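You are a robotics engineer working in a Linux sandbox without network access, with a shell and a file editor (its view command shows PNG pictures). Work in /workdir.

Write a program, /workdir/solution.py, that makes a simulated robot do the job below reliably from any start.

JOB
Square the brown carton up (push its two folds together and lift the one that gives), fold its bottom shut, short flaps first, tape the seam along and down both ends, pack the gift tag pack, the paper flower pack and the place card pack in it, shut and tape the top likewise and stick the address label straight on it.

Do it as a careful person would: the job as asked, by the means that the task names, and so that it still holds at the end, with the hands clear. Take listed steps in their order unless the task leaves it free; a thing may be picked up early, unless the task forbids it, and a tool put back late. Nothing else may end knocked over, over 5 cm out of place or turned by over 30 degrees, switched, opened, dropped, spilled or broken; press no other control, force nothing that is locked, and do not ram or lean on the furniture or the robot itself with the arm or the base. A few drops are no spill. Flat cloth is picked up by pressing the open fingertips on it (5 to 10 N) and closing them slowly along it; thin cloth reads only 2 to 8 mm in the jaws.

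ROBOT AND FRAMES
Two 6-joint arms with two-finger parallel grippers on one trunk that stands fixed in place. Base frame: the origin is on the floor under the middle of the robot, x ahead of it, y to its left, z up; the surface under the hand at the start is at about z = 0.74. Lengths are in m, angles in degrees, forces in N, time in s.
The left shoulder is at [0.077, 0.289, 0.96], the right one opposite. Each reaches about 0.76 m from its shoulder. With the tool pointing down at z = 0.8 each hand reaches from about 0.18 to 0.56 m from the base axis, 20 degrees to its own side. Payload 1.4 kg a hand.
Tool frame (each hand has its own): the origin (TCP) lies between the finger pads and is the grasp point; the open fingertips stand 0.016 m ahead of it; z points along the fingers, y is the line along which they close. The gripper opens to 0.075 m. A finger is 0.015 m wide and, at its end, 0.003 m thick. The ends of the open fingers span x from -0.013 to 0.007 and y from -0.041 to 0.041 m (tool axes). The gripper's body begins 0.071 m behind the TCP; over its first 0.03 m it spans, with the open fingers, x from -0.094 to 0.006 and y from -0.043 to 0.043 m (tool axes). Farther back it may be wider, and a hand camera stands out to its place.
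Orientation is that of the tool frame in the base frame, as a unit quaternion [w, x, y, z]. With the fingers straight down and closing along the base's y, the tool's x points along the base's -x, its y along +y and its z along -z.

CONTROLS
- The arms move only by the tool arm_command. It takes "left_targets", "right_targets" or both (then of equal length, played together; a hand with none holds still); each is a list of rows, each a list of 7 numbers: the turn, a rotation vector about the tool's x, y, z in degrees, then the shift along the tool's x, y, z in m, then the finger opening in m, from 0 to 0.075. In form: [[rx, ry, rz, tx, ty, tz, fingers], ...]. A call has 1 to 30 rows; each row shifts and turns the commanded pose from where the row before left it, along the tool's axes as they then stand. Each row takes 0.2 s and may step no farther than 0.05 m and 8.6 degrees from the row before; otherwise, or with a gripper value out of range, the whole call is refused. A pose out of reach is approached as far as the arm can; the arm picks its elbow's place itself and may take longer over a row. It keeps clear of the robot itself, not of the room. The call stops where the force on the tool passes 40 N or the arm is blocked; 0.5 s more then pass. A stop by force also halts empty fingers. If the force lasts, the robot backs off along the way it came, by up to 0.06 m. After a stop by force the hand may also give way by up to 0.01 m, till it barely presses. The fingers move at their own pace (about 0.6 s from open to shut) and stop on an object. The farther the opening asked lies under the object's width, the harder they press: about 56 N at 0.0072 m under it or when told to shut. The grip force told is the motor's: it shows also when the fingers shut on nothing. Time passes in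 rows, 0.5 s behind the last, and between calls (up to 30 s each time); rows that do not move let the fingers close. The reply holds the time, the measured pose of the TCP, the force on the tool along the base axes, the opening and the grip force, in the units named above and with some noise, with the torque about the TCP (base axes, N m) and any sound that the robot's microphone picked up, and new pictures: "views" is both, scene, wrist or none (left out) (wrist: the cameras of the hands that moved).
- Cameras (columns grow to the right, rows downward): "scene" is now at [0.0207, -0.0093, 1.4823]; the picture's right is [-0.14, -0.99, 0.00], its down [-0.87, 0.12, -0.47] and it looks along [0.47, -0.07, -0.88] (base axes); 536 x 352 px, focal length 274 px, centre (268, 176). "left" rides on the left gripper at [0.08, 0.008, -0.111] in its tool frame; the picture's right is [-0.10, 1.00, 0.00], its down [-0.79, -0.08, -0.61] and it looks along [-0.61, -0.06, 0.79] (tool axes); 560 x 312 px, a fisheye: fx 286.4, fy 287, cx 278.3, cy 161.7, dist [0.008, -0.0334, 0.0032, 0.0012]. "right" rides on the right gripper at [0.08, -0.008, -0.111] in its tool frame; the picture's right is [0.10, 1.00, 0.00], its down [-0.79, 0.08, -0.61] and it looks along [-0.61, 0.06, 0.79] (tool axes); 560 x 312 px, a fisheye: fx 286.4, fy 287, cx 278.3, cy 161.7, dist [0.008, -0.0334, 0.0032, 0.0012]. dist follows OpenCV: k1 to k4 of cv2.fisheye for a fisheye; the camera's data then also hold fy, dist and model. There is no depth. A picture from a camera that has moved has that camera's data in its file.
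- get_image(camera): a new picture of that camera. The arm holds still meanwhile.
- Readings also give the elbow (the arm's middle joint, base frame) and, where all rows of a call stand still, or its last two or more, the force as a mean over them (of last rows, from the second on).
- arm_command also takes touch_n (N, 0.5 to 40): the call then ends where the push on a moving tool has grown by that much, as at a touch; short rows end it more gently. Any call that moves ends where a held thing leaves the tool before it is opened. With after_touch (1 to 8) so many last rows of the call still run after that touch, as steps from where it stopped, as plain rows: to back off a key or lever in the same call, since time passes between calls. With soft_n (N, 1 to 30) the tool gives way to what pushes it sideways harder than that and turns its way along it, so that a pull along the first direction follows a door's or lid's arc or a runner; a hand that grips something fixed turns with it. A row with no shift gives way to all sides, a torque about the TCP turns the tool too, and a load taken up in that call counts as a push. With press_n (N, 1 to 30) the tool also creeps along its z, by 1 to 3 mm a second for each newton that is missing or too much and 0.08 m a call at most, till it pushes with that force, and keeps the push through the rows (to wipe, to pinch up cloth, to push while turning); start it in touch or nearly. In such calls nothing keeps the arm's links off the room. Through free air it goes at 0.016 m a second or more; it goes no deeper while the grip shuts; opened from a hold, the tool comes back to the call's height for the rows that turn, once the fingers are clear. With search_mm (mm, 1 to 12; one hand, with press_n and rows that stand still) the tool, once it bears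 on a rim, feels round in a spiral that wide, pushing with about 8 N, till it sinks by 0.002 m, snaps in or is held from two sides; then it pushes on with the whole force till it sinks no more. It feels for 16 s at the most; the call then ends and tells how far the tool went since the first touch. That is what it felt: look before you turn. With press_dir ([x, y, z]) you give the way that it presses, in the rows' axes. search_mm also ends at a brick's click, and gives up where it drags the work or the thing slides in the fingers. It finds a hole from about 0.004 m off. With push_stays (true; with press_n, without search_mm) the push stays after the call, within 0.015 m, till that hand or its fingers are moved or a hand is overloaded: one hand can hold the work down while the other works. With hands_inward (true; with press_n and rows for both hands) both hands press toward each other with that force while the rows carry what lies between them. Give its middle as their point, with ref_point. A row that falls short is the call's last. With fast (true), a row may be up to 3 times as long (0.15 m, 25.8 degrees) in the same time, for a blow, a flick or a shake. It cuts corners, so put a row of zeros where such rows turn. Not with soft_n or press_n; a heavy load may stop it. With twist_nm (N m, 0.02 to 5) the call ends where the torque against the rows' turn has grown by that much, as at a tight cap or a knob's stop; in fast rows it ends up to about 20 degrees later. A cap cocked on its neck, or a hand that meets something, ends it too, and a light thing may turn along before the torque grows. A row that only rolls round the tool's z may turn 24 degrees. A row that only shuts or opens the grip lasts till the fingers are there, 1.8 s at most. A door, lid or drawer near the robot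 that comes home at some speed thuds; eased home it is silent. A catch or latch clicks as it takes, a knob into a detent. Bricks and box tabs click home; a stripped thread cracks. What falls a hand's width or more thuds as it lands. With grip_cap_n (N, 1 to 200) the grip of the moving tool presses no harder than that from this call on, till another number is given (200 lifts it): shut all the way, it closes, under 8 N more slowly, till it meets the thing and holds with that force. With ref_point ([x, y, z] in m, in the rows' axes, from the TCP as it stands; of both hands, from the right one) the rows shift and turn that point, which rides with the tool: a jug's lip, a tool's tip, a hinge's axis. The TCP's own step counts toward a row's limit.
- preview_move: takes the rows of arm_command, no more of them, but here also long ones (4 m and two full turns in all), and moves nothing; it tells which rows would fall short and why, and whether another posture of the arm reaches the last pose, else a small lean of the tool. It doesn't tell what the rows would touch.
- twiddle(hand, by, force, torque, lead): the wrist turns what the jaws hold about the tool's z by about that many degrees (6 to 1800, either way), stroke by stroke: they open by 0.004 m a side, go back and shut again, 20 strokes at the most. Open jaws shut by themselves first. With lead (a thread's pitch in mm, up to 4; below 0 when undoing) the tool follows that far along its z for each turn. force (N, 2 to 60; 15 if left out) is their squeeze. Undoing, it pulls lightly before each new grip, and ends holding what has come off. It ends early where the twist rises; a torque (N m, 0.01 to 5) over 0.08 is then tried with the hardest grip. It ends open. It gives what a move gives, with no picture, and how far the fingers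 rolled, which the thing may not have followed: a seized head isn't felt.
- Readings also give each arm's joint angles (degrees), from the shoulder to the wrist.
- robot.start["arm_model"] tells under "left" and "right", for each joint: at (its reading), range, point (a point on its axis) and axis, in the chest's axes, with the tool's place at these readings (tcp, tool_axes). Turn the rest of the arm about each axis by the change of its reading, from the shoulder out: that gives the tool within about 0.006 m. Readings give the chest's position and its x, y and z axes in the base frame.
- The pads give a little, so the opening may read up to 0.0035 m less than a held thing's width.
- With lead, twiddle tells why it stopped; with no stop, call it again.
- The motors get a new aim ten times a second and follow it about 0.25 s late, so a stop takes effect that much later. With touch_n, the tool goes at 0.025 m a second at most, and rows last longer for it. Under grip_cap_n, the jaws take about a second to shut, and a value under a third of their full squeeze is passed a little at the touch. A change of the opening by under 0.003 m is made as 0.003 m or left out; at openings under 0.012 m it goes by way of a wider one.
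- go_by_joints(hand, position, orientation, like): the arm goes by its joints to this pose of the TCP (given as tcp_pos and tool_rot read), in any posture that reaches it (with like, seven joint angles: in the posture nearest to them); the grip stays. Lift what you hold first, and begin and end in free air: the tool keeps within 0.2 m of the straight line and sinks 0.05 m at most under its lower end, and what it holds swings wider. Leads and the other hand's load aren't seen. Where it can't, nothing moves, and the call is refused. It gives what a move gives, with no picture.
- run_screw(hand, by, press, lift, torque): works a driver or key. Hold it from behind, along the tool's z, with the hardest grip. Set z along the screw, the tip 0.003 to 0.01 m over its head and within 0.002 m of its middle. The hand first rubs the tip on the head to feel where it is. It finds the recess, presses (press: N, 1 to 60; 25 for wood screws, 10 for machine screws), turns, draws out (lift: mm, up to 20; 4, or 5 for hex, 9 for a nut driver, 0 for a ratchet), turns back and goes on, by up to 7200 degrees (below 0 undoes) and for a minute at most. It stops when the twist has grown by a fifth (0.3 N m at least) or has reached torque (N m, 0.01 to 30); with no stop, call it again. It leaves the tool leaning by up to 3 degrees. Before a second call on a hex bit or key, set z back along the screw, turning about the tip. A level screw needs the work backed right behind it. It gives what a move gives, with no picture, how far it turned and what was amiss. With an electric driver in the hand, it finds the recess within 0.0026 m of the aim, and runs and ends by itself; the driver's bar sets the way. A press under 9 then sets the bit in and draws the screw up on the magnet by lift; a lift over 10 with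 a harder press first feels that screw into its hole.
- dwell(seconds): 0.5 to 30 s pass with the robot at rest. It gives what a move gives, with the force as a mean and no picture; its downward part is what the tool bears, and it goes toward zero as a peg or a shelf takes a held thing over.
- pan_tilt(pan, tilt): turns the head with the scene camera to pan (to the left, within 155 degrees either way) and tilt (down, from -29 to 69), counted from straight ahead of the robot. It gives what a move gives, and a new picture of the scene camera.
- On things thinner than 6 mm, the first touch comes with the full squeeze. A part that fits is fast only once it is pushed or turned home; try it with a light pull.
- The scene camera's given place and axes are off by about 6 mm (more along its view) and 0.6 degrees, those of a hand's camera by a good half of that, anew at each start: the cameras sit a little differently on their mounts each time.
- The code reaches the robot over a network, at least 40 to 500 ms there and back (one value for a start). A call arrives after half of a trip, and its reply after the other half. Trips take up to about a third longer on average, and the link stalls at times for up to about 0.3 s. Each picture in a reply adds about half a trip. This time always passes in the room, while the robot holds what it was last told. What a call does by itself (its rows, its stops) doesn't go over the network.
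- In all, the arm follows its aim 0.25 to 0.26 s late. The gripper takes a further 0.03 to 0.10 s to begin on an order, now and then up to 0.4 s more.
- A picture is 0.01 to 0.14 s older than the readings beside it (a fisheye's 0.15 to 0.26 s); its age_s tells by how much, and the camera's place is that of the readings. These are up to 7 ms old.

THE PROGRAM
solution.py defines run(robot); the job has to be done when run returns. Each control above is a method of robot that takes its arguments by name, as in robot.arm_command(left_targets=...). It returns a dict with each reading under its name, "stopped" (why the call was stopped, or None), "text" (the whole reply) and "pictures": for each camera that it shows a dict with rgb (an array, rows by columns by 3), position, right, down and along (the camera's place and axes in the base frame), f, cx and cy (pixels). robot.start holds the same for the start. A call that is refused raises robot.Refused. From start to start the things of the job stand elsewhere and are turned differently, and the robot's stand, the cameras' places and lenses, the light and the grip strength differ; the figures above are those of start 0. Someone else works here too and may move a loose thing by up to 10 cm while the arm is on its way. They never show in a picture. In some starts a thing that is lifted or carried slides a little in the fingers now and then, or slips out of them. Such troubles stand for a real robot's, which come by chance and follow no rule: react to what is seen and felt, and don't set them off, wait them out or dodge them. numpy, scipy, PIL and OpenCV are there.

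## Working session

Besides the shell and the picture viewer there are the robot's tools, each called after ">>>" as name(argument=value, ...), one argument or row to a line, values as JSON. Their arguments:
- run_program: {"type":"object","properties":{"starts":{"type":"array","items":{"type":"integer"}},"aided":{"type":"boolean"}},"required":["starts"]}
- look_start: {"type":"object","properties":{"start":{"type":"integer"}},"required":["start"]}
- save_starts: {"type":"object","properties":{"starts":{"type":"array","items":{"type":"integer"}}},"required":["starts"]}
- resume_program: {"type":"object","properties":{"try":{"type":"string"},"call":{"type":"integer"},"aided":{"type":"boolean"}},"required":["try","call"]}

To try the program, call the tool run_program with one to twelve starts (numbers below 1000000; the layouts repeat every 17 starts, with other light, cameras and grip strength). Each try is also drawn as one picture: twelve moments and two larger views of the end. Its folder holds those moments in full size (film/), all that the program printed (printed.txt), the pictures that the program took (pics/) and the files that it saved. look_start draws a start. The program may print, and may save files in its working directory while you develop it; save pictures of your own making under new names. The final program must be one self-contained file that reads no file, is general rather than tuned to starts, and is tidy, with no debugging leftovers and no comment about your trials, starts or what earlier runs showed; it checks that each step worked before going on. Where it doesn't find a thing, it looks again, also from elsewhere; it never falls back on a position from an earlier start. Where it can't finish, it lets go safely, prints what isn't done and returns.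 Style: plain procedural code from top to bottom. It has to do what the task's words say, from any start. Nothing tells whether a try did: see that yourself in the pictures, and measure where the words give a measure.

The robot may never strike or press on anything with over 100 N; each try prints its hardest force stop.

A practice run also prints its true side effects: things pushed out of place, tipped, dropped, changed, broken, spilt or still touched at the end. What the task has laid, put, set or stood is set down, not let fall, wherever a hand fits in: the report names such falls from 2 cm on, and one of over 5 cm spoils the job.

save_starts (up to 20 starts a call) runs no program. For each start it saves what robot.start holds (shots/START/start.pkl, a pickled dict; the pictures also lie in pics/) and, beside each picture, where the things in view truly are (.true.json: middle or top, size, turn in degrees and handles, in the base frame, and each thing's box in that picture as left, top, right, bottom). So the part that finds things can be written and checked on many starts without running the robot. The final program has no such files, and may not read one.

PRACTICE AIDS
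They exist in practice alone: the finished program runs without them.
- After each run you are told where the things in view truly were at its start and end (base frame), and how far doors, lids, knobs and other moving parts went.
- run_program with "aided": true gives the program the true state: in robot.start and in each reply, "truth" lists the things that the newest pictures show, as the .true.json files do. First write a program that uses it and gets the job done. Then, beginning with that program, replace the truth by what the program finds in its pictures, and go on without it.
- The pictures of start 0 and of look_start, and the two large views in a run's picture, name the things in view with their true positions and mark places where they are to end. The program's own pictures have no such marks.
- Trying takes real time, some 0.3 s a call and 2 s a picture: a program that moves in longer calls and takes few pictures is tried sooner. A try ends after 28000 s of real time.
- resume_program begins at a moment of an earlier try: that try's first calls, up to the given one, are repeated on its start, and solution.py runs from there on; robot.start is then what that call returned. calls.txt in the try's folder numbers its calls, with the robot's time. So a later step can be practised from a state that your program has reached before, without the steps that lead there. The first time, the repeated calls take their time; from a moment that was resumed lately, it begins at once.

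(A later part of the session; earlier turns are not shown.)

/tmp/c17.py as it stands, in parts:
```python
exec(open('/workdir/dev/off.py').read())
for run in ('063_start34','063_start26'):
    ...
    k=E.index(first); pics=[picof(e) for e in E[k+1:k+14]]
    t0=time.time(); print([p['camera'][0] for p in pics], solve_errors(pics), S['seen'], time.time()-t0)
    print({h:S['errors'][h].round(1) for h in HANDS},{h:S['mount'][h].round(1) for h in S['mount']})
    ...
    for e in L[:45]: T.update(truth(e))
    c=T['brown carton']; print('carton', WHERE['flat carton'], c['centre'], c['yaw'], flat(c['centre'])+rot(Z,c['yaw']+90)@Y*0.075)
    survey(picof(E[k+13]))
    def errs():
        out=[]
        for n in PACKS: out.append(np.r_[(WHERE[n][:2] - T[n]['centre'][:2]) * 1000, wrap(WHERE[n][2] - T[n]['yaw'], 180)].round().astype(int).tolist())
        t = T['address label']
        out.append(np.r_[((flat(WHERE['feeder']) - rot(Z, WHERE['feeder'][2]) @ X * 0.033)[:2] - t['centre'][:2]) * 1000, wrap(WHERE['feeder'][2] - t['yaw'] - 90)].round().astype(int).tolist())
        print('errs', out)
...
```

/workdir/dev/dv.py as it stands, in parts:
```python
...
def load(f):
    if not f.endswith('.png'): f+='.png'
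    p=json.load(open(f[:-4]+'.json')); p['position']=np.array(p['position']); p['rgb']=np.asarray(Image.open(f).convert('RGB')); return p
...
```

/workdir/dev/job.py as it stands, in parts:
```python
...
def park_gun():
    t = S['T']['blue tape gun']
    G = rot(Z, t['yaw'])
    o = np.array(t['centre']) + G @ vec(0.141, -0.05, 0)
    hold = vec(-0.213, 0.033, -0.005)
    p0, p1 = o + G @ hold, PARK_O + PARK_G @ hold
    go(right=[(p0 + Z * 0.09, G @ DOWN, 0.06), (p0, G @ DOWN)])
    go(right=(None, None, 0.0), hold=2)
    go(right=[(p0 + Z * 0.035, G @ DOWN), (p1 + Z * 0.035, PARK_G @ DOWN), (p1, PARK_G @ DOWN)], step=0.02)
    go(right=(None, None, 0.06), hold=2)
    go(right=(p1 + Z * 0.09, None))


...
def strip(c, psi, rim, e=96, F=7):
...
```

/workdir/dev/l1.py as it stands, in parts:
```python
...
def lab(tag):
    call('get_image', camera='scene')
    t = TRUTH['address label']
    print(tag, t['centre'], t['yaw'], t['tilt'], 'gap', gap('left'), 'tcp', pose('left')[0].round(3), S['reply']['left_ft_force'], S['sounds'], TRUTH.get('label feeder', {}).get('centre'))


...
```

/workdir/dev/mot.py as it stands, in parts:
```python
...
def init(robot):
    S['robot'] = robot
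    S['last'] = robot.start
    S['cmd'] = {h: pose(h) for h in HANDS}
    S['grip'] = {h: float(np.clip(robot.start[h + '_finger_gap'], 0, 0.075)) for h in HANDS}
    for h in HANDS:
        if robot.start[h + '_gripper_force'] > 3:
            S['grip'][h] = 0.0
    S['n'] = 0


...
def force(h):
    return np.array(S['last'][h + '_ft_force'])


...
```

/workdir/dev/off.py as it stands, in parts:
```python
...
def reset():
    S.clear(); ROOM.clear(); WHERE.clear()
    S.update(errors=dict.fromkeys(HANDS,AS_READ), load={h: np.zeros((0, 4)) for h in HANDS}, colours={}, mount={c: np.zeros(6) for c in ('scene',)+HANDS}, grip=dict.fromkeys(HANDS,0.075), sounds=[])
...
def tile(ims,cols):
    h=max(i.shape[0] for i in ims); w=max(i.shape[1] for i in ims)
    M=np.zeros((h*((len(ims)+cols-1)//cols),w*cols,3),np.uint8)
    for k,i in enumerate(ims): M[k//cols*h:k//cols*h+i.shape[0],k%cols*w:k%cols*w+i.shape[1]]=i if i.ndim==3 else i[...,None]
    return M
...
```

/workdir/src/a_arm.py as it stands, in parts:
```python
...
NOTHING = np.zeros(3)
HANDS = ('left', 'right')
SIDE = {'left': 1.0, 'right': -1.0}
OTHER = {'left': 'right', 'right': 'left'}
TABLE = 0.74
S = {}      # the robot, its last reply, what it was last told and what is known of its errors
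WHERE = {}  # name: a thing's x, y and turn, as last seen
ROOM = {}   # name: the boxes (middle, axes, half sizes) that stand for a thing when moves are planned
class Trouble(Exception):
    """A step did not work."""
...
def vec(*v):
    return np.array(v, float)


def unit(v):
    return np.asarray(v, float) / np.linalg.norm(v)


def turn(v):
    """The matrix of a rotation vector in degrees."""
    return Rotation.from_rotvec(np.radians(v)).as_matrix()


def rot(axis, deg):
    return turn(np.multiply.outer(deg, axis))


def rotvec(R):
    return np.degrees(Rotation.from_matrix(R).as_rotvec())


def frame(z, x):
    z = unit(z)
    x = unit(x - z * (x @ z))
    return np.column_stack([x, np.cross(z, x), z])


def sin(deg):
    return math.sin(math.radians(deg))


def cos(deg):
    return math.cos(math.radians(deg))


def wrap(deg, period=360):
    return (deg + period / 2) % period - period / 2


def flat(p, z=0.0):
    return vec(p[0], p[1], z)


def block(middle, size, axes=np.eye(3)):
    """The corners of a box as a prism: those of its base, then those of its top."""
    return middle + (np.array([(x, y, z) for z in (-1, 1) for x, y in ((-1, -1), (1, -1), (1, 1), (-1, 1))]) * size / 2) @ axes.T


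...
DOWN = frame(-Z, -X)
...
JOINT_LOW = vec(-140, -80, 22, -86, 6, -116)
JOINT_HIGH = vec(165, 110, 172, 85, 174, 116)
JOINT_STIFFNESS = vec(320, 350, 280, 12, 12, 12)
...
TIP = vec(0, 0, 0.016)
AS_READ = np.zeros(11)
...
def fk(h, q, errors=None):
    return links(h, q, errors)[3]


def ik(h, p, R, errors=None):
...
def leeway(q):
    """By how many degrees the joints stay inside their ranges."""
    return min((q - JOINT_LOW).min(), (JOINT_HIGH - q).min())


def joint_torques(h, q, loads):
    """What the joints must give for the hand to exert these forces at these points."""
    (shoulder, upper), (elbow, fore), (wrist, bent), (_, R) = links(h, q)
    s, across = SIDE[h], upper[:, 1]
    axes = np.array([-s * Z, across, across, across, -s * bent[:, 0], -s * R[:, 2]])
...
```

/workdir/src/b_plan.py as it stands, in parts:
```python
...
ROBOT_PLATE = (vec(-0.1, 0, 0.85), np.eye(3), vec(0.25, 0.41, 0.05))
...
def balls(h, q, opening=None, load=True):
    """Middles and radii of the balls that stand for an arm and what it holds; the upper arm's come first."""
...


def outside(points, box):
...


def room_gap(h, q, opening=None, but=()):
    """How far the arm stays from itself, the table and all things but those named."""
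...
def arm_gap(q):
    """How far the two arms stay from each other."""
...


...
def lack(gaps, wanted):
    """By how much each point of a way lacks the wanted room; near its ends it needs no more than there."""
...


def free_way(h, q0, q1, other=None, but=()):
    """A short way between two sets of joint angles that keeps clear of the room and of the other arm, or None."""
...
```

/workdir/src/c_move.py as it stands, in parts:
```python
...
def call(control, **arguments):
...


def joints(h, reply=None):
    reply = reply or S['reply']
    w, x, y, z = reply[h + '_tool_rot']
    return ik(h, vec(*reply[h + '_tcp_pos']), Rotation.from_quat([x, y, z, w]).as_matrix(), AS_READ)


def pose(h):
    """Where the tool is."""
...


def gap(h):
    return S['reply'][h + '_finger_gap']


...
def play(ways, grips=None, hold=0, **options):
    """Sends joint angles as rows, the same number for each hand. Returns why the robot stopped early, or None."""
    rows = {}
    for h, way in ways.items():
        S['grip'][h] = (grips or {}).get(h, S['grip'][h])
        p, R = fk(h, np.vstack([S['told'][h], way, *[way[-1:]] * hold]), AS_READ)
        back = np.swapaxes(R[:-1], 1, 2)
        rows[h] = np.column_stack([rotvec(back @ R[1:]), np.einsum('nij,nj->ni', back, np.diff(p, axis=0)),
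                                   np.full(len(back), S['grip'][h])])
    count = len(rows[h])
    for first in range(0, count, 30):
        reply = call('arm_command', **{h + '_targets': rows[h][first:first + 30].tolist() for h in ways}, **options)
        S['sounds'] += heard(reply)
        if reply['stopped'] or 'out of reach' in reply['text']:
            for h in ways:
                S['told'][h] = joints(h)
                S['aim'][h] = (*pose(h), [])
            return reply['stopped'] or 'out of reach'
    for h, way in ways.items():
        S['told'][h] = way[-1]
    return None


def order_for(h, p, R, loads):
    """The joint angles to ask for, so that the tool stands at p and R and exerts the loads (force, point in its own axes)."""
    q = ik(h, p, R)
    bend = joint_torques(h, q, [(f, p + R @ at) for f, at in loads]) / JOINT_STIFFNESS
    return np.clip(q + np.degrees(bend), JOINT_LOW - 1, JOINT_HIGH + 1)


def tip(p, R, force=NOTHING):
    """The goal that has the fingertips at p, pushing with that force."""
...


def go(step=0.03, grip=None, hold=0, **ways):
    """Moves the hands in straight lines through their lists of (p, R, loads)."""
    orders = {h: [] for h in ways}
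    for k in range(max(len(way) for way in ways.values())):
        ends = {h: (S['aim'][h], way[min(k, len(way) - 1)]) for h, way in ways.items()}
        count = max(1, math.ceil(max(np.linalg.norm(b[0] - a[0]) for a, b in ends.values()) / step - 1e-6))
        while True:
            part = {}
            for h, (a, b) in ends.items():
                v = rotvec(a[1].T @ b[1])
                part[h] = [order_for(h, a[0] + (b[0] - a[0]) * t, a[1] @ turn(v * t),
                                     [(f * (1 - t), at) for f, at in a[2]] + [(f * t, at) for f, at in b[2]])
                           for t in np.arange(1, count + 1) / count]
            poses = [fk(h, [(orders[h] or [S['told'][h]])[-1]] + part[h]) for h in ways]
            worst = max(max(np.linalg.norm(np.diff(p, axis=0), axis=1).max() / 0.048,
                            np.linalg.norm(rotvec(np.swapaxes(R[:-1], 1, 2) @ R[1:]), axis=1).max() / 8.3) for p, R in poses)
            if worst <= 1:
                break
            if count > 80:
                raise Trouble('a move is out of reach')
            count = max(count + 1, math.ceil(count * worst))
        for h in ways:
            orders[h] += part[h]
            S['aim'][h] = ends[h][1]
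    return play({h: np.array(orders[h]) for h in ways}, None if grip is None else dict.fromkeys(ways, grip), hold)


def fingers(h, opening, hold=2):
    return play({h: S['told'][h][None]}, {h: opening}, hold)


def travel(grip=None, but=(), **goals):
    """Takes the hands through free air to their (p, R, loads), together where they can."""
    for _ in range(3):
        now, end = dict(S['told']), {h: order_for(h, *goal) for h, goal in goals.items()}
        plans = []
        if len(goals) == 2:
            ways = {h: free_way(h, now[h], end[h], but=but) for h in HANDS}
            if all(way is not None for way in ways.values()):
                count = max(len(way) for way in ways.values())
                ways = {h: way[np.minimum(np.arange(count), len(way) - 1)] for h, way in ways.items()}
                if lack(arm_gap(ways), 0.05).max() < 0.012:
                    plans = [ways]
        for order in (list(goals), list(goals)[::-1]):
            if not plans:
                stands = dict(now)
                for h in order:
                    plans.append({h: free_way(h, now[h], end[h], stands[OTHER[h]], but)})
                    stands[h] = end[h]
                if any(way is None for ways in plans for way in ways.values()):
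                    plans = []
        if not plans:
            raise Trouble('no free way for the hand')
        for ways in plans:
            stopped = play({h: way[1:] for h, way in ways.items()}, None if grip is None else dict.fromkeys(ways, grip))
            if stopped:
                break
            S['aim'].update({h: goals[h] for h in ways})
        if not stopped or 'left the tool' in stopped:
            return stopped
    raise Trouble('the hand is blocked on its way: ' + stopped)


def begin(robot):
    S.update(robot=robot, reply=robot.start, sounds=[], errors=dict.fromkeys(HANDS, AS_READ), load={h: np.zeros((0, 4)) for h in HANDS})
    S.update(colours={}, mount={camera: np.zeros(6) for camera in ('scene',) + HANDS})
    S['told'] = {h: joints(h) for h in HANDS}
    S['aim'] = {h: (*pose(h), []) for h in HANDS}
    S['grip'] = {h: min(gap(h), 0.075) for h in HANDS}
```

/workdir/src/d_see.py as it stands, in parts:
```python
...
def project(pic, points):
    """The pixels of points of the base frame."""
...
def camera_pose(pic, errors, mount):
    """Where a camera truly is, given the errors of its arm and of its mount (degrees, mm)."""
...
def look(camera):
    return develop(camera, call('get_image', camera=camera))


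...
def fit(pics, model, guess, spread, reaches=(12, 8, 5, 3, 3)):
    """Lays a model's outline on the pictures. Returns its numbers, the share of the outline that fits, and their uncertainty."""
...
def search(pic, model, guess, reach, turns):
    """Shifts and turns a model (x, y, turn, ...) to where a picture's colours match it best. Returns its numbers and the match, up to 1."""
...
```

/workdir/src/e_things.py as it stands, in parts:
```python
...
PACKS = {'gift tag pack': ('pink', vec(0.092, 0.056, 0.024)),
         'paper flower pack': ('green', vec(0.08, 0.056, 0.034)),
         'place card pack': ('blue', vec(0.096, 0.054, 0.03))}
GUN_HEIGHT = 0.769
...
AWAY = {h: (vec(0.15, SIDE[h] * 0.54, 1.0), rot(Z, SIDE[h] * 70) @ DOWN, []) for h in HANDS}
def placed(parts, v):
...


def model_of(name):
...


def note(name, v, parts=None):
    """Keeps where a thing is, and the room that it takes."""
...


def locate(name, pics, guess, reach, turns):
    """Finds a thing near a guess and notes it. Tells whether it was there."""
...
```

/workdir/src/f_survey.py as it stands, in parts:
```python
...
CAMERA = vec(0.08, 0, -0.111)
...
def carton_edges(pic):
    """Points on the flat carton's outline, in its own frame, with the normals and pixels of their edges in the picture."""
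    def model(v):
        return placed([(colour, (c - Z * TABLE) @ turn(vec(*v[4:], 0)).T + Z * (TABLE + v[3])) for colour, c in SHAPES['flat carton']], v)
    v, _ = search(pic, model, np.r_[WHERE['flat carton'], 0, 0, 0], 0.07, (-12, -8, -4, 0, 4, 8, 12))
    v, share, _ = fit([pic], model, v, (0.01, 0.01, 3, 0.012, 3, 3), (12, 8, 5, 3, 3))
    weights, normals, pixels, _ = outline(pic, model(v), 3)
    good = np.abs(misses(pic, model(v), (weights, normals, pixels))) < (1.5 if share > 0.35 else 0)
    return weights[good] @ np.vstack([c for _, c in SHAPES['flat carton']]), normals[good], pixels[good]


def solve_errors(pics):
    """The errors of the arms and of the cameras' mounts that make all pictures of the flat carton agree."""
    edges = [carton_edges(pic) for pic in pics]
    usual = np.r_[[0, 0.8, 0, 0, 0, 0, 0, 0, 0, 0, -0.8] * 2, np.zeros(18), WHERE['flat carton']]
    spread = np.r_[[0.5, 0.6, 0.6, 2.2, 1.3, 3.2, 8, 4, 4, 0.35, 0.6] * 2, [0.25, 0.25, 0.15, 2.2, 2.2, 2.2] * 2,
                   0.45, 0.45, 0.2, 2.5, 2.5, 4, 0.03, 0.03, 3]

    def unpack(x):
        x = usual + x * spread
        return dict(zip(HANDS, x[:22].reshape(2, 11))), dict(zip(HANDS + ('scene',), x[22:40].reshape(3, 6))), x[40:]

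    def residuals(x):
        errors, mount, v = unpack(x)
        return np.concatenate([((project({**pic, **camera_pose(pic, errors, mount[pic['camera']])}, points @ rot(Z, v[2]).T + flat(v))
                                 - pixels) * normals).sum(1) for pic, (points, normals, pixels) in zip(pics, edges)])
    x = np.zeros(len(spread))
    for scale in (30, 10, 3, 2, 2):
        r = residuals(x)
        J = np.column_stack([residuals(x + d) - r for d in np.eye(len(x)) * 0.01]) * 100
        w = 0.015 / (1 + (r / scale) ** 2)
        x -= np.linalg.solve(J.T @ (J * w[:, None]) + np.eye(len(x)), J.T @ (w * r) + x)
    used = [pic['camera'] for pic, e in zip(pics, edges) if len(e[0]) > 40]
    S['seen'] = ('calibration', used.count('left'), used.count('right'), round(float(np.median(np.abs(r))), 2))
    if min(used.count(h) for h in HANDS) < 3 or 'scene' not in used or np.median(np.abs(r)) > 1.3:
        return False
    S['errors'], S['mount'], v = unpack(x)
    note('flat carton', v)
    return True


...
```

```bash
cd /workdir; python3 - <<'EOF'
def sub(f,a,b,n=1):
    s=open(f).read(); assert s.count(a)>=1,(f,a); open(f,'w').write(s.replace(a,b))
f='src/f_survey.py'
sub(f,'''    usual = np.r_[[0, 0.8, 0, 0, 0, 0, 0, 0, 0, 0, -0.8] * 2, np.zeros(18), WHERE['flat carton']]
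    spread = np.r_[[0.5, 0.6, 0.6, 2.2, 1.3, 3.2, 8, 4, 4, 0.35, 0.6] * 2,''','''    first = {h: joints(h, S['robot'].start) for h in HANDS}
    usual = np.r_[[0, 0.8, 0, 0, 0, 0, 0, 0, 0, 0, -0.8] * 2, np.zeros(18), WHERE['flat carton']]
    spread = np.r_[[0.5, 0.6, 0.6, 2.5, 1.3, 3.5, 14, 7, 6, 0.35, 0.6] * 2,''')
sub(f,'''        return np.concatenate([((project({**pic, **camera_pose(pic, errors, mount[pic['camera']])}, points @ rot(Z, v[2]).T + flat(v))
                                 - pixels) * normals).sum(1) for pic, (points, normals, pixels) in zip(pics, edges)])
''','''        return np.concatenate([(fk(h, first[h], errors[h])[0] - fk(h, first[h], AS_READ)[0]) / (0.0025, 0.0035, 0.003) for h in HANDS]
                              + [((project({**pic, **camera_pose(pic, errors, mount[pic['camera']])}, points @ rot(Z, v[2]).T + flat(v))
                                   - pixels) * normals).sum(1) for pic, (points, normals, pixels) in zip(pics, edges)])
''')
sub(f,"        w = 0.015 / (1 + (r / scale) ** 2)\n","        w = np.r_[np.ones(6), 0.015 / (1 + (r[6:] / scale) ** 2)]\n")
sub(f,'''pictures of the flat carton agree."""''','''pictures of the flat carton agree.

    Where the hands begin, their readings are taken to be right within a few millimetres."""''')
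f='src/c_move.py'
sub(f,'''    """Sends joint angles as rows, the same number for each hand. Returns why the robot stopped early, or None."""''','''    """Sends joint angles as rows, the same number for each hand."""''')
sub(f,"            return reply['stopped'] or 'out of reach'\n","            raise Trouble(reply['stopped'] or 'a move is out of reach')\n")
sub(f,"        S['told'][h] = way[-1]\n    return None\n","        S['told'][h] = way[-1]\n")
sub(f,".max() / 8.3) for p, R in poses)",".max() / min(8.3, 420 * step)) for p, R in poses)")
sub(f,"    return play({h: np.array(orders[h])","    play({h: np.array(orders[h])")
sub(f,"    return play({h: S['told'][h][None]}","    play({h: S['told'][h][None]}")
s=open(f).read()
a=s.index("def travel("); b=s.index("def begin(")
s=s[:a]+'''def travel(grip=None, but=(), **goals):
    """Takes the hands through free air to their (p, R, loads), together where they can."""
    now, end = dict(S['told']), {h: order_for(h, *goal) for h, goal in goals.items()}
    plans = []
    if len(goals) == 2:
        ways = {h: free_way(h, now[h], end[h], but=but) for h in HANDS}
        if all(way is not None for way in ways.values()):
            count = max(len(way) for way in ways.values())
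            ways = {h: way[np.minimum(np.arange(count), len(way) - 1)] for h, way in ways.items()}
            if lack(arm_gap(ways), 0.05).max() < 0.012:
                plans = [ways]
    for order in (list(goals), list(goals)[::-1]):
        if not plans:
            stands = dict(now)
            for h in order:
                plans.append({h: free_way(h, now[h], end[h], stands[OTHER[h]], but)})
                stands[h] = end[h]
            if any(way is None for ways in plans for way in ways.values()):
                plans = []
    if not plans:
        raise Trouble('no free way for the hand')
    for ways in plans:
        play({h: way[1:] for h, way in ways.items()}, None if grip is None else dict.fromkeys(ways, grip))
        S['aim'].update({h: goals[h] for h in ways})


def both(goal, stages, **options):
    """Moves both hands through the goals that goal(h, *stage) gives."""
    go(**{h: [goal(h, *stage) for stage in stages] for h in HANDS}, **options)


def fingertips(h):
    p, R = pose(h)
    return p + R @ TIP


'''+s[b:]
open(f,'w').write(s)
EOF
sed -i 's/t0=time.time(); print/S["robot"]=type("R",(),{"start":pickle.load(open("shots\/%d\/start.pkl"%(int(run[-2:])%17),"rb"))}); t0=time.time(); print/' /tmp/c17.py; python3 /tmp/c17.py
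cat > src/g_carton.py <<'EOF'


# ---------------------------------------------------------------- the carton, once it is squared

LENGTH, WIDTH, HEIGHT, FLAP = 0.224, 0.154, 0.091, 0.076
STANCES = {'lying': (TABLE + 0.0785, rot(Y, -90)), 'on its flaps': (TABLE + 0.1215, np.eye(3)), 'upright': (TABLE + 0.0475, np.eye(3))}


def carton_parts(v):
    """The numbers are x, y, turn and shear, then how far the upper and any lower flaps (far, near, left, right) lean inward."""
    height, axes = STANCES[S['stance']]
    across = rot(Z, v[3]) @ X
    parts = [block(NOTHING, vec(WIDTH + 0.003, LENGTH + 0.003, HEIGHT), np.column_stack([across, Y, Z]))]
    for k, angle in enumerate(v[4:]):
        up, short = (Z, -Z)[k // 4], k // 2 % 2
        hinge, along, size = ((across * WIDTH / 2, Y, LENGTH - 0.01), (Y * LENGTH / 2, across, WIDTH - 0.008))[short]
        hinge = hinge * (1, -1)[k % 2]
        way = up * cos(angle) - unit(hinge - along * (hinge @ along)) * sin(angle)
        parts.append(block(hinge + up * (HEIGHT / 2 - 0.003 * short) + way * FLAP / 2, vec(size, FLAP, 0.003),
                           np.column_stack([along, way, np.cross(along, way)])))
    return [('brown', corners @ axes.T + Z * height) for corners in parts]


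def carton_model(v):
    return placed(carton_parts(v), v)


def note_carton(v):
    note('carton', v, carton_parts(v))


def note_flaps(first, *angles):
    v = WHERE['carton'].copy()
    v[4 + first:4 + first + len(angles)] = angles
    note_carton(v)


def carton():
    """The middle of the carton's rim, and its axes: y lies along the seam."""
    v = WHERE['carton']
    return flat(v, STANCES[S['stance']][0] + HEIGHT / 2), rot(Z, v[2])


def lookout(h):
    """A pose from which the hand's camera sees the carton from the hand's own side."""
    target = flat(WHERE['carton'], STANCES[S['stance']][0] + 0.03)
    poses = []
    for azimuth, tilt, distance in ((60, 55, 0.34), (45, 58, 0.34), (75, 55, 0.34), (60, 45, 0.32), (35, 50, 0.32), (90, 50, 0.32)):
        sight = rot(Z, -SIDE[h] * azimuth) @ rot(Y, -tilt) @ DOWN
        R = sight @ rot(Y, 20)
        poses.append((target - sight[:, 2] * distance - R @ CAMERA, R, []))
    return max(poses, key=lambda goal: min(3, leeway(ik(h, *goal[:2])), room_gap(h, ik(h, *goal[:2]), 0.075) * 100))


def watch(flaps=3, turns=(-8, 0, 8)):
    """Looks at the carton with all three cameras and notes how it stands; flaps is how unsure their angles are."""
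    for _ in range(3):
        travel(grip=0.075, **{h: lookout(h) for h in HANDS})
        pics = [look(camera) for camera in ('scene',) + HANDS]
        before = WHERE['carton']
        v, match = search(pics[0], carton_model, before, 0.13, turns)
        v, share, _ = fit(pics, carton_model, v, np.r_[0.01, 0.01, 5, 3, np.broadcast_to(flaps, len(v) - 4)], (12, 12, 8, 5, 3, 3))
        S['seen'] = ('carton', round(float(match), 2), round(share, 2))
        if match > 0.25:
            note_carton(v)
            if share > 0.4 and np.linalg.norm(v[:2] - before[:2]) < 0.06:
                return
        turns = np.arange(-60, 61, 10)
    raise Trouble('the carton does not look as it should')


def has_moved(name, model):
    """Tells from a picture of the scene whether a thing has left its place, and notes the new one."""
    pic = look('scene')
    here = search(pic, model, WHERE[name], 0.003, (0,))[1]
    v, match = search(pic, model, WHERE[name], 0.13, (-20, -10, 0, 10, 20))
    S['seen'] = (name, round(float(here), 2), round(float(match), 2))
    if match < here + 0.04 or np.linalg.norm(v[:2] - WHERE[name][:2]) < 0.009:
        return False
    note(name, v, carton_parts(v) if name == 'carton' else None)
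    return True


def approach(goal, *stage, grip=0.0, hands=HANDS):
    """Brings the hands to goal(h, *stage) beside the carton, and makes sure that it is still there."""
    for _ in range(3):
        travel(grip=grip, **{h: goal(h, *stage) for h in hands})
        if not has_moved('carton', carton_model):
            return
        watch()
    raise Trouble('the carton does not stay in its place')


def working_spot():
    """Where the carton can be worked on and turned round without touching anything."""
    spots = np.array([(x, y, 0.76) for x in np.arange(0.41, 0.451, 0.01) for y in np.arange(-0.26, -0.165, 0.01)])
    room = np.min([outside(spots, box) for name in (*PACKS, 'feeder') for box in ROOM[name]], 0)
    usual = vec(0.43 + 0.15 * (WHERE['carton'][0] - 0.43), -0.17, 0.76)
    return flat(spots[np.argmax(3 * np.minimum(room, 0.155) - np.linalg.norm((spots - usual) * (2, 1, 1), axis=1))])
EOF
cat > src/h_fold.py <<'EOF'


# ---------------------------------------------------------------- squaring the carton and folding its flaps

def square():
    """Pushes the flat carton's folds together, lifts the right one and folds it well over, since it springs back."""
    def at(y, z):
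        v = WHERE['flat carton']
        return flat(v, z) + rot(Z, v[2]) @ Y * (0.185 + y)

    def hand(y, z, lean, fy=0, fz=0):
        W = rot(Z, WHERE['flat carton'][2])
        return tip(at(y, z), W @ rot(X, lean) @ rot(Y, -20) @ DOWN, W @ vec(0, fy, fz))

    def lifter(angle, lean, fy, fz, shift=0.0, deep=0.012):
        return hand(shift - 0.213 - 0.152 * cos(angle) + deep * sin(lean) - 0.004 * cos(lean),
                    0.744 + 0.152 * sin(angle) - deep * cos(lean) - 0.004 * sin(lean), lean, fy, fz)
    for _ in range(3):
        travel(grip=0.0, left=hand(0.008, 0.8, -20), right=hand(-0.381, 0.8, 3))
        if not has_moved('flat carton', model_of('flat carton')):
            break
        travel(**AWAY)
        locate('flat carton', [look('scene')], WHERE['flat carton'], 0.05, np.arange(-30, 31, 6))
    go(left=[hand(0.008, 0.75, -20)], right=[hand(-0.381, 0.75, 3)], step=0.02)
    go(left=[hand(0.007, 0.743, -20, -2, -5), hand(0.005, 0.743, -20, -18, -6)],
       right=[hand(-0.379, 0.741, 3, 0, -3), hand(-0.364, 0.741, 3, 22, -2)], step=0.01)
    go(left=[hand(0.005, z, -20, fy, fz) for z, fy, fz in ((0.743, -18, -6), (0.743, -11, -6), (0.744, -6, -4), (0.745, -3, -2),
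                                                           (0.747, -2, 0), (0.752, -2, 0), (0.76, -2, 0))],
       right=[lifter(9, 3, 22, -1, deep=0.008)] + [lifter(*w, -1) for w in ((16, 3, 14), (30, 0, 8), (45, -5, 4), (60, -15, 3),
                                                                             (72, -22, 3), (84, -30, 3))], step=0.012)
    if fingertips('right')[2] < 0.86:
        raise Trouble('the fold did not lift')
    shift = -0.055
    go(left=[hand(0.005 + shift, 0.76, -25, -3), hand(0.007 + shift, 0.756, -35, -1)],
       right=[lifter(84, -30, 2, -1, shift), lifter(98, -40, 3, -8, shift)], step=0.012)
    go(left=[hand(0.035 + shift, 0.81, -35), hand(0.16, 0.92, -35)])
    go(right=[lifter(angle, -35, 1, -4, shift) for angle in (115, 128, 138)], step=0.012)
    call('dwell', seconds=11)
    go(right=[lifter(angle, -30, 0, -1, shift) for angle in (120, 105, 90)] + [hand(-0.25 + shift, 0.91, -25), hand(-0.3 + shift, 0.94, -10)], step=0.015)
    S['stance'] = 'lying'
    note_carton(np.r_[at(shift - 0.111, 0)[:2], WHERE['flat carton'][2], np.zeros(9)])
    del ROOM['flat carton']
    watch()


def stand_up():
    """Pinches the upper flap that faces the robot and stands the carton on its far flaps, at the working spot."""
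    def pinch(hinge, heading, slope, back=0.0):
        F = rot(Z, heading) @ rot(Y, slope)
        z = F @ rot(Z, -10) @ X
        return hinge - F[:, 0] * (0.052 + back), frame(z, np.cross(-F[:, 2], z)), []

    def before(h, lower, back):
        W = rot(Z, WHERE['carton'][2])
        return pinch(flat(WHERE['carton'], 0.894) - W @ (X * HEIGHT / 2 + lower * vec(0.012, 0, 0.022)), WHERE['carton'][2], 35, back)

    def tipped(angle, slope, lift=0.0, back=0.0):
        return pinch(S['spot'] + vec(-0.075, 0, TABLE + lift) + rot(Y, angle) @ vec(-0.167, 0, 0.15), 0, slope, back)
    S['spot'] = working_spot()
    travel(left=AWAY['left'])
    approach(before, 0.3, 0.07, grip=0.07, hands=['right'])
    go(right=[before('right', 1, 0.04), before('right', 1, 0)], step=0.02)
    go(right=[before('right', 0, 0)], grip=0.0, hold=3, step=0.01)
    if gap('right') < 0.001:
        raise Trouble('the flap is not in the fingers')
    halfway = flat((carton()[0] + S['spot']) / 2, 0.96) - X * 0.022
    go(right=[pinch(halfway, WHERE['carton'][2] / 2, 60), tipped(68, 75, 0.02)], step=0.016)
    go(right=[tipped(68, 75), tipped(78, 76), tipped(90, 76)], step=0.012)
    fingers('right', 0.05)
    go(right=[tipped(90, 65, back=0.055)], step=0.02)
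    S['stance'] = 'on its flaps'
    note_carton(np.r_[S['spot'][:2], 0, WHERE['carton'][3], np.zeros(8)])
    watch(flaps=[6, 6, 3, 3] * 2)


RAMPS = {'left': rot(X, -45) @ rot(Y, -35) @ rot(Z, -90) @ DOWN, 'right': rot(X, 46) @ rot(Y, -4) @ DOWN}


def spread_long_flaps():
    """Bends the long flaps outward, out of the short ones' way, by pressing the fingers' slopes on their edges."""
    def goal(h, angle, out=0, down=0, up=0.0):
        (rim, W), s = carton(), SIDE[h]
        return tip(rim + W @ vec(-s * (0.051 + FLAP * sin(angle)), s * 0.02, FLAP * cos(angle) - 0.012 + up), W @ RAMPS[h], W @ vec(-s * out, 0, -down))
    approach(goal, 0, 0, 0, 0.045)
    both(goal, [(0, 0, 0, 0.005), (0, 1, 1), (10, 2.5, 5), (20, 3, 6), (28, 3, 6)], step=0.008, hold=10)
    both(goal, [(10,), (0,), (0, 0, 0, 0.05)], step=0.015)
    note_flaps(0, -12, -12)


def spread_short_flaps():
    """Bends the short flaps outward, out of the hand's way."""
    def goal(h, angle, out=0, down=0, up=0.0):
        (rim, W), s = carton(), SIDE[h]
        return tip(rim + W @ vec(0, s * (0.087 + FLAP * sin(angle)), FLAP * cos(angle) - 0.02 + up),
                   W @ rot(X, -s * 45) @ rot(Z, -s * 90) @ DOWN, W @ vec(0, s * out, -down))
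    approach(goal, 0, 0, 0, 0.05)
    both(goal, [(0, 0, 0, 0.005), (0, 1, 1), (10, 2, 3), (25, 2, 4), (45, 2, 4)], step=0.01, hold=10)
    both(goal, [(20,), (0,), (0, 0, 0, 0.05)], step=0.02)
    note_flaps(2, -24, -24)


def fold_short_flaps():
    """Folds the short flaps far into the carton and holds them there, so that they spring back to about level."""
    def goal(h, angle, radius=0.058, out=0.0):
        (rim, W), s = carton(), SIDE[h]
        return tip(rim + W @ (vec(0, s * 0.108, -0.004) + rot(X, s * angle) @ vec(0, s * (0.004 + out), radius)),
                   W @ rot(X, -s * 26) @ rot(Z, -s * 90) @ DOWN)
    approach(goal, 0, 0.11, 0.06)
    both(goal, [(0, 0.045, 0.06), (0, 0.05, 0.03)], step=0.02)
    both(goal, [(0, 0.05)] + [(angle,) for angle in range(15, 151, 15)], step=0.01)
    call('dwell', seconds=6)
    deep = max(fingertips(h)[2] for h in HANDS) < carton()[0][2] - 0.035
    both(goal, [(110,), (90,), (70,), (50,), (20, 0.1, 0.03)], step=0.015)
    note_flaps(2, 88, 88)
    return deep


def fold_long_flaps():
    """Folds the long flaps shut and holds them there. They spring back to about 50 degrees."""
    def goal(h, angle, inward=0, down=0, up=0.0):
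        (rim, W), s = carton(), SIDE[h]
        u = FLAP * sin(angle) - 0.025
        v = max(FLAP * cos(angle) - 0.008, u * cos(angle) / max(sin(angle), 1e-3) + 0.003)
        return tip(rim + W @ vec(s * (FLAP - u), s * 0.035, v + up), W @ RAMPS[h], W @ vec(-s * inward, 0, -down))
    lean = min(0, WHERE['carton'][4:6].mean())
    approach(goal, lean, 0, 0, 0.035)
    both(goal, [(lean, 0, 0, 0.005), (lean, 1, 1), (10, 2.5, 6), (20, 3, 8)], step=0.008)
    both(goal, [(32, 3, 8), (45, 2, 7), (60, 1, 7), (75, 0.5, 7), (90, 0, 8)], step=0.01)
    call('dwell', seconds=8)
    shut = max(fingertips(h)[2] for h in HANDS) < carton()[0][2] + 0.018
    both(goal, [(75,), (60,), (50,), (45, 0, 0, 0.04)], step=0.015)
    note_flaps(0, 52, 52)
    return shut
EOF
cat > dev/dry.py <<'EOF'
# dry run: mock robot, no vision. usage: exec this, then dry(k, fn)
exec(open('/workdir/dev/off.py').read())
import sys
class Mock:
    def __init__(s,k):
        s.start=pickle.load(open('/workdir/shots/%d/start.pkl'%k,'rb')); s.t=0; s.n=0
        s.P={h:fk(h,joints(h,s.start),AS_READ) for h in HANDS}; s.g=dict.fromkeys(HANDS,0.075)
    def rep(s):
        r={'stopped':None,'text':'','t':s.t}; s.n+=1
        for h in HANDS:
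            x,y,z,w=Rotation.from_matrix(s.P[h][1]).as_quat()
            r.update({h+'_tcp_pos':s.P[h][0],h+'_tool_rot':[w,x,y,z],h+'_finger_gap':max(s.g[h],MOCKGAP.get(h,0.002)),h+'_ft_force':[0,0,0],h+'_gripper_force':50})
        return r
    def arm_command(s,**kw):
        for h in HANDS:
            rows=kw.get(h+'_targets',[])
            assert len(rows)<=30
            for r in rows:
                r=np.array(r); assert np.linalg.norm(r[:3])<=8.6 and np.linalg.norm(r[3:6])<=0.05 and 0<=r[6]<=0.075,r
                p,R=s.P[h]; s.P[h]=(p+R@r[3:6],R@turn(r[:3])); s.g[h]=r[6]
            if rows: n=len(rows)
        s.t+=0.2*n+0.8
        return s.rep()
    def dwell(s,seconds): s.t+=seconds+0.3; return s.rep()
    def get_image(s,camera): s.t+=0.45; return s.rep()
MOCKGAP={}; STAT={}
def who():
    fr=sys._getframe(2)
    while fr.f_code.co_name in ('go','both','travel','approach','<dictcomp>','<listcomp>','<genexpr>','play','fingers','order_for','_play','_order'): fr=fr.f_back
    return fr.f_code.co_name
def stat(key,v):
    d=STAT.setdefault(key,{}); 
    if K not in d or v[0]<d[K][0]: d[K]=v
_order0,_play0=order_for,play
def order_for(h,p,R,loads):
    q=ik(h,p,R); m=np.minimum(q-JOINT_LOW,JOINT_HIGH-q); j=m.argmin()
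    stat((who(),h,'lee'),(round(float(m[j])),'J%d%s'%(j+1,'-' if q[j]-JOINT_LOW[j]<JOINT_HIGH[j]-q[j] else '+')))
    return _order0(h,p,R,loads)
def play(ways,grips=None,hold=0,**o):
    w=who()
    for h,way in ways.items():
        m,r=balls(h,way,(grips or {}).get(h)); m,r=m[:,3:],r[3:]
        for name in ROOM:
            if 'carton' not in name and not (name in DRYBUT.get(w,())): stat((w,h,'room'),(round(1000*min(float((outside(m,b)-r).min()) for b in ROOM[name])),name[:6]))
        stat((w,h,'room'),(round(1000*float((outside(m,ROBOT_PLATE)-r).min())),'plate'))
    n=len(way); stat((w,'both','arms'),(round(1000*float(arm_gap({h:ways.get(h,np.tile(S['told'][h],(n,1))) for h in HANDS}).min())),''))
    return _play0(ways,grips,hold,**o)
DRYBUT={}
def look(c): call('get_image',camera=c)
def has_moved(*a): look('scene'); return False
def watch(*a,**k):
    travel(grip=0.075, **{h: lookout(h) for h in HANDS}); [look(c) for c in 'abc']
GUNS={10:(0.52,-0.64,5),11:(0.54,-0.56,0),14:(0.49,-0.58,10),15:(0.36,-0.41,0),16:(0.48,-0.55,25)}
def dry(k,fn):
    global K
    K=k; reset(); T=LAY[k]; begin(Mock(k))
    c=T['brown carton']; note('flat carton',np.r_[(flat(c['centre'])-rot(Z,c['yaw']+90)@Y*0.075)[:2],c['yaw']+90])
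    g=T.get('blue tape gun'); g=(*g['centre'][:2],g['yaw']) if g else GUNS[k]
    note('gun',np.r_[(flat(g)+rot(Z,g[2])@vec(0.141,-0.05,0))[:2],g[2]])
    t=T['address label']; note('feeder',np.r_[(flat(t['centre'])+rot(Z,t['yaw']+90)@X*0.033)[:2],t['yaw']+90])
    for n in PACKS: note(n,np.r_[T[n]['centre'][:2],wrap(T[n]['yaw'],180)])
    far, edge = max(0.58, WHERE['flat carton'][0] + 0.21), WHERE['feeder'][1] - 0.08
    ROOM['beyond'] = [(vec(far + 0.14, edge - 0.3, 0.835), rot(Y, 23), vec(0.09, 0.3, 0.19)),
                      (vec(WHERE['feeder'][0] + 0.35, 0.3, TABLE), np.eye(3), vec(0.2, 0.3, 0.09)),
                      (vec(0.4, min(-0.77, WHERE['gun'][1] - 0.3) - 0.1, 1), np.eye(3), vec(1, 0.1, 1))]
    S['told']={h:ik(h,*AWAY[h][:2]) for h in HANDS}; S['aim']=dict(AWAY); S['robot'].P={h:AWAY[h][:2] for h in HANDS}
    try: fn()
    except Trouble as e:
        import traceback; print(k,'TROUBLE',e,[(f.name,f.lineno) for f in traceback.extract_tb(e.__traceback__)][1:4])
    return round(S['robot'].t)
def summary(lee=2,room=15,arms=15):
    for key,d in STAT.items():
        bad={k:v for k,v in d.items() if v[0]<{'lee':lee,'room':room,'arms':arms}[key[2]]}
        if bad: print(*key,' '.join('%d:%d%s'%(k,*v) for k,v in bad.items()))
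EOF
cat > /tmp/a.py <<'EOF'
exec(open('/workdir/dev/dry.py').read())
SP=[]
def fn():
    square(); stand_up(); SP.append(S['spot'][:2].round(2).tolist()); spread_long_flaps(); fold_short_flaps(); fold_long_flaps(); watch()
print([dry(k,fn) for k in range(17)]); print(SP); summary()
EOF
time python3 /tmp/a.py
```

```text
['l', 'l', 'l', 'l', 'l', 'l', 'r', 'r', 'r', 'r', 'r', 'r', 's'] True ('calibration', 4, 6, 0.55) 1.7279131412506104
{'left': array([-0.2,  0.9, -0.1,  2.4, -0.9, -0.8,  8.5, -1.5, -2.1,  0.2, -0.7]), 'right': array([-0.1,  0.6,  0.2,  3.6, -0.6,  1.3, 15.1,  1. , -3.7, -0.1, -0.8])} {'left': array([-0.2, -0.2, -0. , -2.2,  2.3,  1.2]), 'right': array([-0.1, -0.1, -0. , -0.3,  2.2, -1. ]), 'scene': array([-0. ,  0.2, -0. ,  0.4,  0.1, -0.2])}
carton [ 0.4164 -0.2238  0.1045] [0.417, -0.15, 0.742] -90.0 [ 0.417 -0.075  0.   ]
errs [[4, 3, 1], [8, 4, 1], [9, 5, 3], [4, 8, -14]]
errs [[-3, 1, 1], [-5, -1, 0], [-2, 2, 0], [-2, 1, -1]]
[-1.1 -4.4 -1.2] [-0.3  0.6  1.4]
[-0.  -3.4 -1. ] [0.4 0.5 1.4]
[-0.5 -4.5 -2.3] [-0.7  0.4  1.4]
[-0.3 -3.5 -1. ] [ 0.2 -0.3  1. ]
[ 1.3 -3.6 -2.9] [-1.5  0.6  0.4]
['l', 'l', 'l', 'l', 'l', 'l', 'r', 'r', 'r', 'r', 'r', 'r', 's'] True ('calibration', 6, 6, 0.49) 1.7604663372039795
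{'left': array([-0.2,  1.2, -0.2,  1. , -0.3,  5.6,  2.9,  3.4,  0.6,  0.1, -0.5]), 'right': array([ 0.1,  0.6,  0.5, -2. ,  1.1,  3.4, -6.5,  0.3,  0.4,  0.2, -1.2])} {'left': array([ 0.1,  0.1, -0. ,  1.5, -0.9,  1.2]), 'right': array([-0. , -0.1,  0. , -1.3,  1. , -0.4]), 'scene': array([-0.2,  0.2,  0. ,  0.4,  0.4, -0.1])}
carton [  0.4643  -0.2605 -28.1694] [0.499, -0.193, 0.742] -118.0 [ 0.5342 -0.1268  0.    ]
errs [[6, 0, -1], [10, -1, -8], [12, -3, -2], [1, -2, 4]]
errs [[-1, -1, -1], [-2, -1, 0], [-2, 1, -1], [-2, 2, -1]]
[133, 132, 128, 131, 134, 133, 139, 134, 126, 130, 130, 130, 132, 133, 141, 126, 134]
[[0.43, -0.17], [0.43, -0.17], [0.42, -0.17], [0.42, -0.17], [0.43, -0.17], [0.43, -0.17], [0.44, -0.19], [0.44, -0.17], [0.41, -0.17], [0.44, -0.18], [0.45, -0.24], [0.44, -0.18], [0.44, -0.2], [0.44, -0.17], [0.44, -0.21], [0.41, -0.17], [0.43, -0.17]]
square left lee 9:-60J3-
square left room 0:10gift t 3:-43plate 8:-16plate 9:-20place  11:8place  15:7plate
square right room 0:10gun 1:9gun 2:-8gun 4:-1gun 6:13gun 8:-14plate 10:13gun 12:-19gun 13:-25gun 15:3plate
watch left lee 10:-16J3-
stand_up right lee 3:-55J6-
stand_up right room 3:-19plate 8:-24plate 15:-19plate
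spread_long_flaps right lee 0:-7J4+ 1:-7J4+ 2:-4J4+ 3:-4J4+ 4:-7J4+ 5:-7J4+ 6:-22J4+ 7:-12J4+ 8:-2J4+ 9:-15J4+ 10:-39J4+ 11:-15J4+ 12:-24J4+ 13:-12J4+ 14:-27J4+ 15:-2J4+ 16:-7J4+
spread_long_flaps both arms 10:11
fold_short_flaps left lee 0:-23J3- 1:-23J3- 2:-19J3- 3:-19J3- 4:-23J3- 5:-23J3- 6:-32J3- 7:-26J3- 8:-15J3- 9:-29J3- 10:-52J3- 11:-29J3- 12:-35J3- 13:-26J3- 14:-39J3- 15:-15J3- 16:-23J3-
fold_short_flaps right lee 0:-15J4+ 1:-15J4+ 2:-14J4+ 3:-14J4+ 4:-15J4+ 5:-15J4+ 6:-20J4+ 7:-17J4+ 8:-13J4+ 9:-18J4+ 10:-34J4+ 11:-18J4+ 12:-21J4+ 13:-17J4+ 14:-23J4+ 15:-13J4+ 16:-15J4+
fold_short_flaps both arms 0:-2 1:-2 2:-8 3:-8 4:-2 5:-2 7:7 8:-9 13:7 15:-9 16:-2
fold_long_flaps left lee 6:-10J3- 10:-32J3- 12:-13J3- 14:-17J3-
fold_long_flaps right lee 10:-4J4+
real	2m21.826s
user	2m20.335s
sys	0m1.551s
```

```bash
cd /workdir; cat > dev/ed.py <<'EOF'
def sub(f,a,b):
    f='/workdir/'+f
    s=open(f).read(); assert s.count(a)==1,(f,s.count(a),a); open(f,'w').write(s.replace(a,b))
def redef(f,name,new):
    """replace top-level def name by new text"""
    import re
    f='/workdir/'+f; s=open(f).read()
    m=re.search(r'^def %s\(.*?(?=^\S|\Z)'%name,s,re.S|re.M); assert m,name
    m=re.compile(r'^def %s\(.*?\n(?=\n\n\S|\Z)'%name,re.S|re.M).search(s); assert m,name
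    open(f,'w').write(s[:m.start()]+new.strip('\n')+'\n'+s[m.end():])
EOF
python3 - <<'EOF'
exec(open('dev/ed.py').read())
redef('src/c_move.py','order_for','''
def within_reach(h, p, R, pivot, low=JOINT_LOW, high=JOINT_HIGH):
    """Joint angles inside their ranges for a pose; where need be, the tool leans about the pivot."""
    def wrong(q):
        P, Q = fk(h, q)
        return np.r_[(P + Q @ pivot - p - R @ pivot) * 3000, rotvec(R.T @ Q)]
    q = ik(h, p, R)
    if np.all((low <= q) & (q <= high)):
        return q
    return least_squares(wrong, np.clip(q, low + 0.1, high - 0.1), bounds=(low, high), xtol=1e-5, ftol=1e-5).x


def order_for(h, p, R, loads):
    """The joint angles to ask for, so that the tool stands at p and R and exerts the loads (force, point in its own axes)."""
    def bend(q):
        P, Q = fk(h, q)
        return np.degrees(joint_torques(h, q, [(f, P + Q @ at) for f, at in loads]) / JOINT_STIFFNESS)
    first = bend(np.clip(ik(h, p, R), JOINT_LOW, JOINT_HIGH))
    q = within_reach(h, p, R, loads[0][1] if loads else NOTHING, JOINT_LOW - np.minimum(first, 0), JOINT_HIGH - np.maximum(first, 0))
    return np.clip(q + bend(q), JOINT_LOW - 1, JOINT_HIGH + 1)
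''')
sub('src/h_fold.py','''        (rim, W), s = carton(), SIDE[h]
        return tip(rim + W @ (vec(0, s * 0.108, -0.004) + rot(X, s * angle) @ vec(0, s * (0.004 + out), radius)),
                   W @ rot(X, -s * 26) @ rot(Z, -s * 90) @ DOWN)
''','''        (rim, W), s = carton(), SIDE[h]
        return tip(rim + W @ (vec(0, s * 0.108, -0.004) + rot(X, s * angle) @ vec(0, s * (0.004 + out), radius)),
                   W @ rot(Y, -12) @ rot(X, -s * np.interp(angle, (0, 90, 150), (48, 37, 26))) @ rot(Z, -s * 90) @ DOWN)
''')
sub('src/h_fold.py','''def square():''','''def squaring_place():
    """The nearest place for the flat carton where both hands can work on it."""
    v = WHERE['flat carton']
    return vec(np.clip(v[0], 0.41, 0.44), v[1], np.clip(v[2], -4, 4))


def line_up():
    """Slides the flat carton under two fingertips to where it can be squared."""
    def goal(h, v, z, down=0.0, drag=NOTHING):
        s = SIDE[h]
        return tip(flat(v, z) + rot(Z, v[2]) @ Y * s * 0.12, rot(X, -s * 20) @ rot(Y, -12) @ DOWN, drag - Z * down)
    for _ in range(3):
        v, wanted = WHERE['flat carton'], squaring_place()
        if np.all(np.abs(wanted - v) < (0.02, 0.02, 6)):
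            return
        travel(grip=0.0, **{h: goal(h, v, 0.8) for h in HANDS})
        if not has_moved('flat carton', model_of('flat carton')):
            drag = {h: 3 * unit(goal(h, wanted, 0)[0] - goal(h, v, 0)[0]) for h in HANDS}
            both(goal, [(v, 0.76), (v, 0.749, 8)], step=0.015)
            go(**{h: [goal(h, v + (wanted - v) * t, 0.749, 8, drag[h]) for t in (0.1, 0.4, 0.7, 1)] for h in HANDS}, step=0.012)
            both(goal, [(wanted, 0.749), (wanted, 0.8)], step=0.02)
            note('flat carton', wanted)
        find_flat_carton()
    raise Trouble('the flat carton does not slide')


def find_flat_carton():
    travel(**{h: (flat(WHERE['flat carton'], 0.95) + vec(-0.06, SIDE[h] * 0.33, 0), DOWN, []) for h in HANDS})
    if not locate('flat carton', [look('scene')], WHERE['flat carton'], 0.13, np.arange(-36, 37, 6)):
        raise Trouble('the flat carton is not found')


def square():''')
sub('src/h_fold.py','''        travel(**AWAY)
        locate('flat carton', [look('scene')], WHERE['flat carton'], 0.05, np.arange(-30, 31, 6))
''','''        find_flat_carton()
        line_up()
''')
sub('dev/dry.py','''    q=ik(h,p,R); m=np.minimum(q-JOINT_LOW,JOINT_HIGH-q); j=m.argmin()
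    stat((who(),h,'lee'),(round(float(m[j])),'J%d%s'%(j+1,'-' if q[j]-JOINT_LOW[j]<JOINT_HIGH[j]-q[j] else '+')))
    return _order0(h,p,R,loads)''','''    return _order0(h,p,R,loads)
_reach0=within_reach
def within_reach(h,p,R,pivot,low=JOINT_LOW,high=JOINT_HIGH):
    q=_reach0(h,p,R,pivot,low,high); m=np.minimum(q-low,high-q); j=m.argmin(); P,Q=fk(h,q); e=np.linalg.norm(P+Q@pivot-p-R@pivot)*1000
    stat((who(),h,'lee'),(-round(float(np.linalg.norm(rotvec(R.T@Q)))),'J%d%s%s'%(j+1,'-' if q[j]-low[j]<high[j]-q[j] else '+','!%d'%e if e>2 else '')))
    return q''')
sub('dev/dry.py',"'_play','_order')","'_play','_order','within_reach')")
sub('dev/dry.py',"def summary(lee=2,","def summary(lee=-3,")
sub('dev/dry.py',"def has_moved(","def locate(*a): return True\ndef has_moved(")
EOF
cat > src/i_tape.py <<'EOF'


# ---------------------------------------------------------------- the tape gun

HANDLE, ROLL = vec(-0.195, 0.033, -0.007), vec(-0.108, 0.0575, 0)
GRIPS = {'to carry': (vec(-0.213, 0.033, -0.005), DOWN), 'to tape': (HANDLE, frame(-Z, X))}


def gun_goal(roller, axes, grip, force=NOTHING, weight=4.0):
    """The right hand's goal that has the gun's roller at a place, pushing with that force."""
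    at, R = GRIPS[grip]
    return roller + axes @ at, axes @ R, [(force, -at @ R), (Z * weight, (ROLL - at) @ R)]


def lying(v, up=0.0):
    return flat(v, GUN_HEIGHT + up), rot(Z, v[2])


def parking_place():
    """A place for the gun, clear of the flat carton, where the hand can take it in the grip for taping."""
    carton_room = [(flat(v, GUN_HEIGHT), rot(Z, v[2]), vec(0.122, 0.186, 0.1)) for v in (WHERE['flat carton'], squaring_place())]
    for y in np.arange(-0.585, -0.72, -0.01):
        heading = math.degrees(math.atan2(y + 0.3, 0.32)) + 78
        G = rot(Z, heading)
        roller = vec(0.38, y, GUN_HEIGHT) - G @ HANDLE
        if all(outside(roller + G @ ROLL, box) > 0.1 and outside(roller, box) > 0.06 for box in carton_room):
            break
    return vec(*roller[:2], heading)
EOF
cat > /tmp/a.py <<'EOF'
exec(open('/workdir/dev/dry.py').read())
SP=[]
def fn():
    v=parking_place(); note('gun',v)
    for g in GRIPS: order_for('right',*gun_goal(*lying(v),g)); order_for('right',*gun_goal(*lying(v,0.1),g))
    line_up();square(); stand_up(); SP.append(S['spot'][:2].round(2).tolist()+v.round(2).tolist()); spread_long_flaps(); fold_short_flaps(); fold_long_flaps(); watch()
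ks=eval(sys.argv[1])
print([dry(k,fn) for k in ks]); print(SP); summary()
EOF
(python3 /tmp/a.py "[0,3,8,9,10]" & python3 /tmp/a.py "[11,12,13,14,15]"; wait)
```

```text
[124, 136, 135, 135, 137]
[[0.43, -0.17, 0.56, -0.5, 36.31], [0.43, -0.17, 0.56, -0.55, 32.56], [0.43, -0.17, 0.56, -0.5, 36.31], [0.43, -0.18, 0.56, -0.57, 30.85], [0.44, -0.24, 0.57, -0.65, 26.31]]
square left room 0:10gift t 8:9feeder
square right room 0:3gun 3:7gun 8:8gun 10:9gun
spread_long_flaps right lee 10:-9J4+
fold_short_flaps right lee 0:-8J6- 3:-8J6- 8:-8J6- 9:-9J6- 10:-16J4+
fold_long_flaps left lee 10:-9J3-
line_up left lee 9:-11J3- 10:-12J3-
line_up left room 3:4plate 8:4plate
find_flat_carton left lee 10:-5J4+
find_flat_carton right lee 10:-11J4+
[136, 125, 134, 137, 134]
[[0.43, -0.18, 0.56, -0.52, 34.37], [0.44, -0.2, 0.57, -0.6, 29.24], [0.43, -0.17, 0.56, -0.5, 36.31], [0.44, -0.21, 0.56, -0.56, 31.69], [0.43, -0.17, 0.56, -0.5, 36.31]]
line_up left lee 11:-8J3-
square left room 13:-2gift t 15:0feeder
square right room 11:0gun 12:4gun 14:14gun
spread_long_flaps right lee 12:-6J4+ 14:-6J4+
fold_short_flaps right lee 11:-9J6- 12:-11J6- 13:-8J6- 14:-12J4+ 15:-8J6-
fold_long_flaps left lee 14:-4J3-
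```

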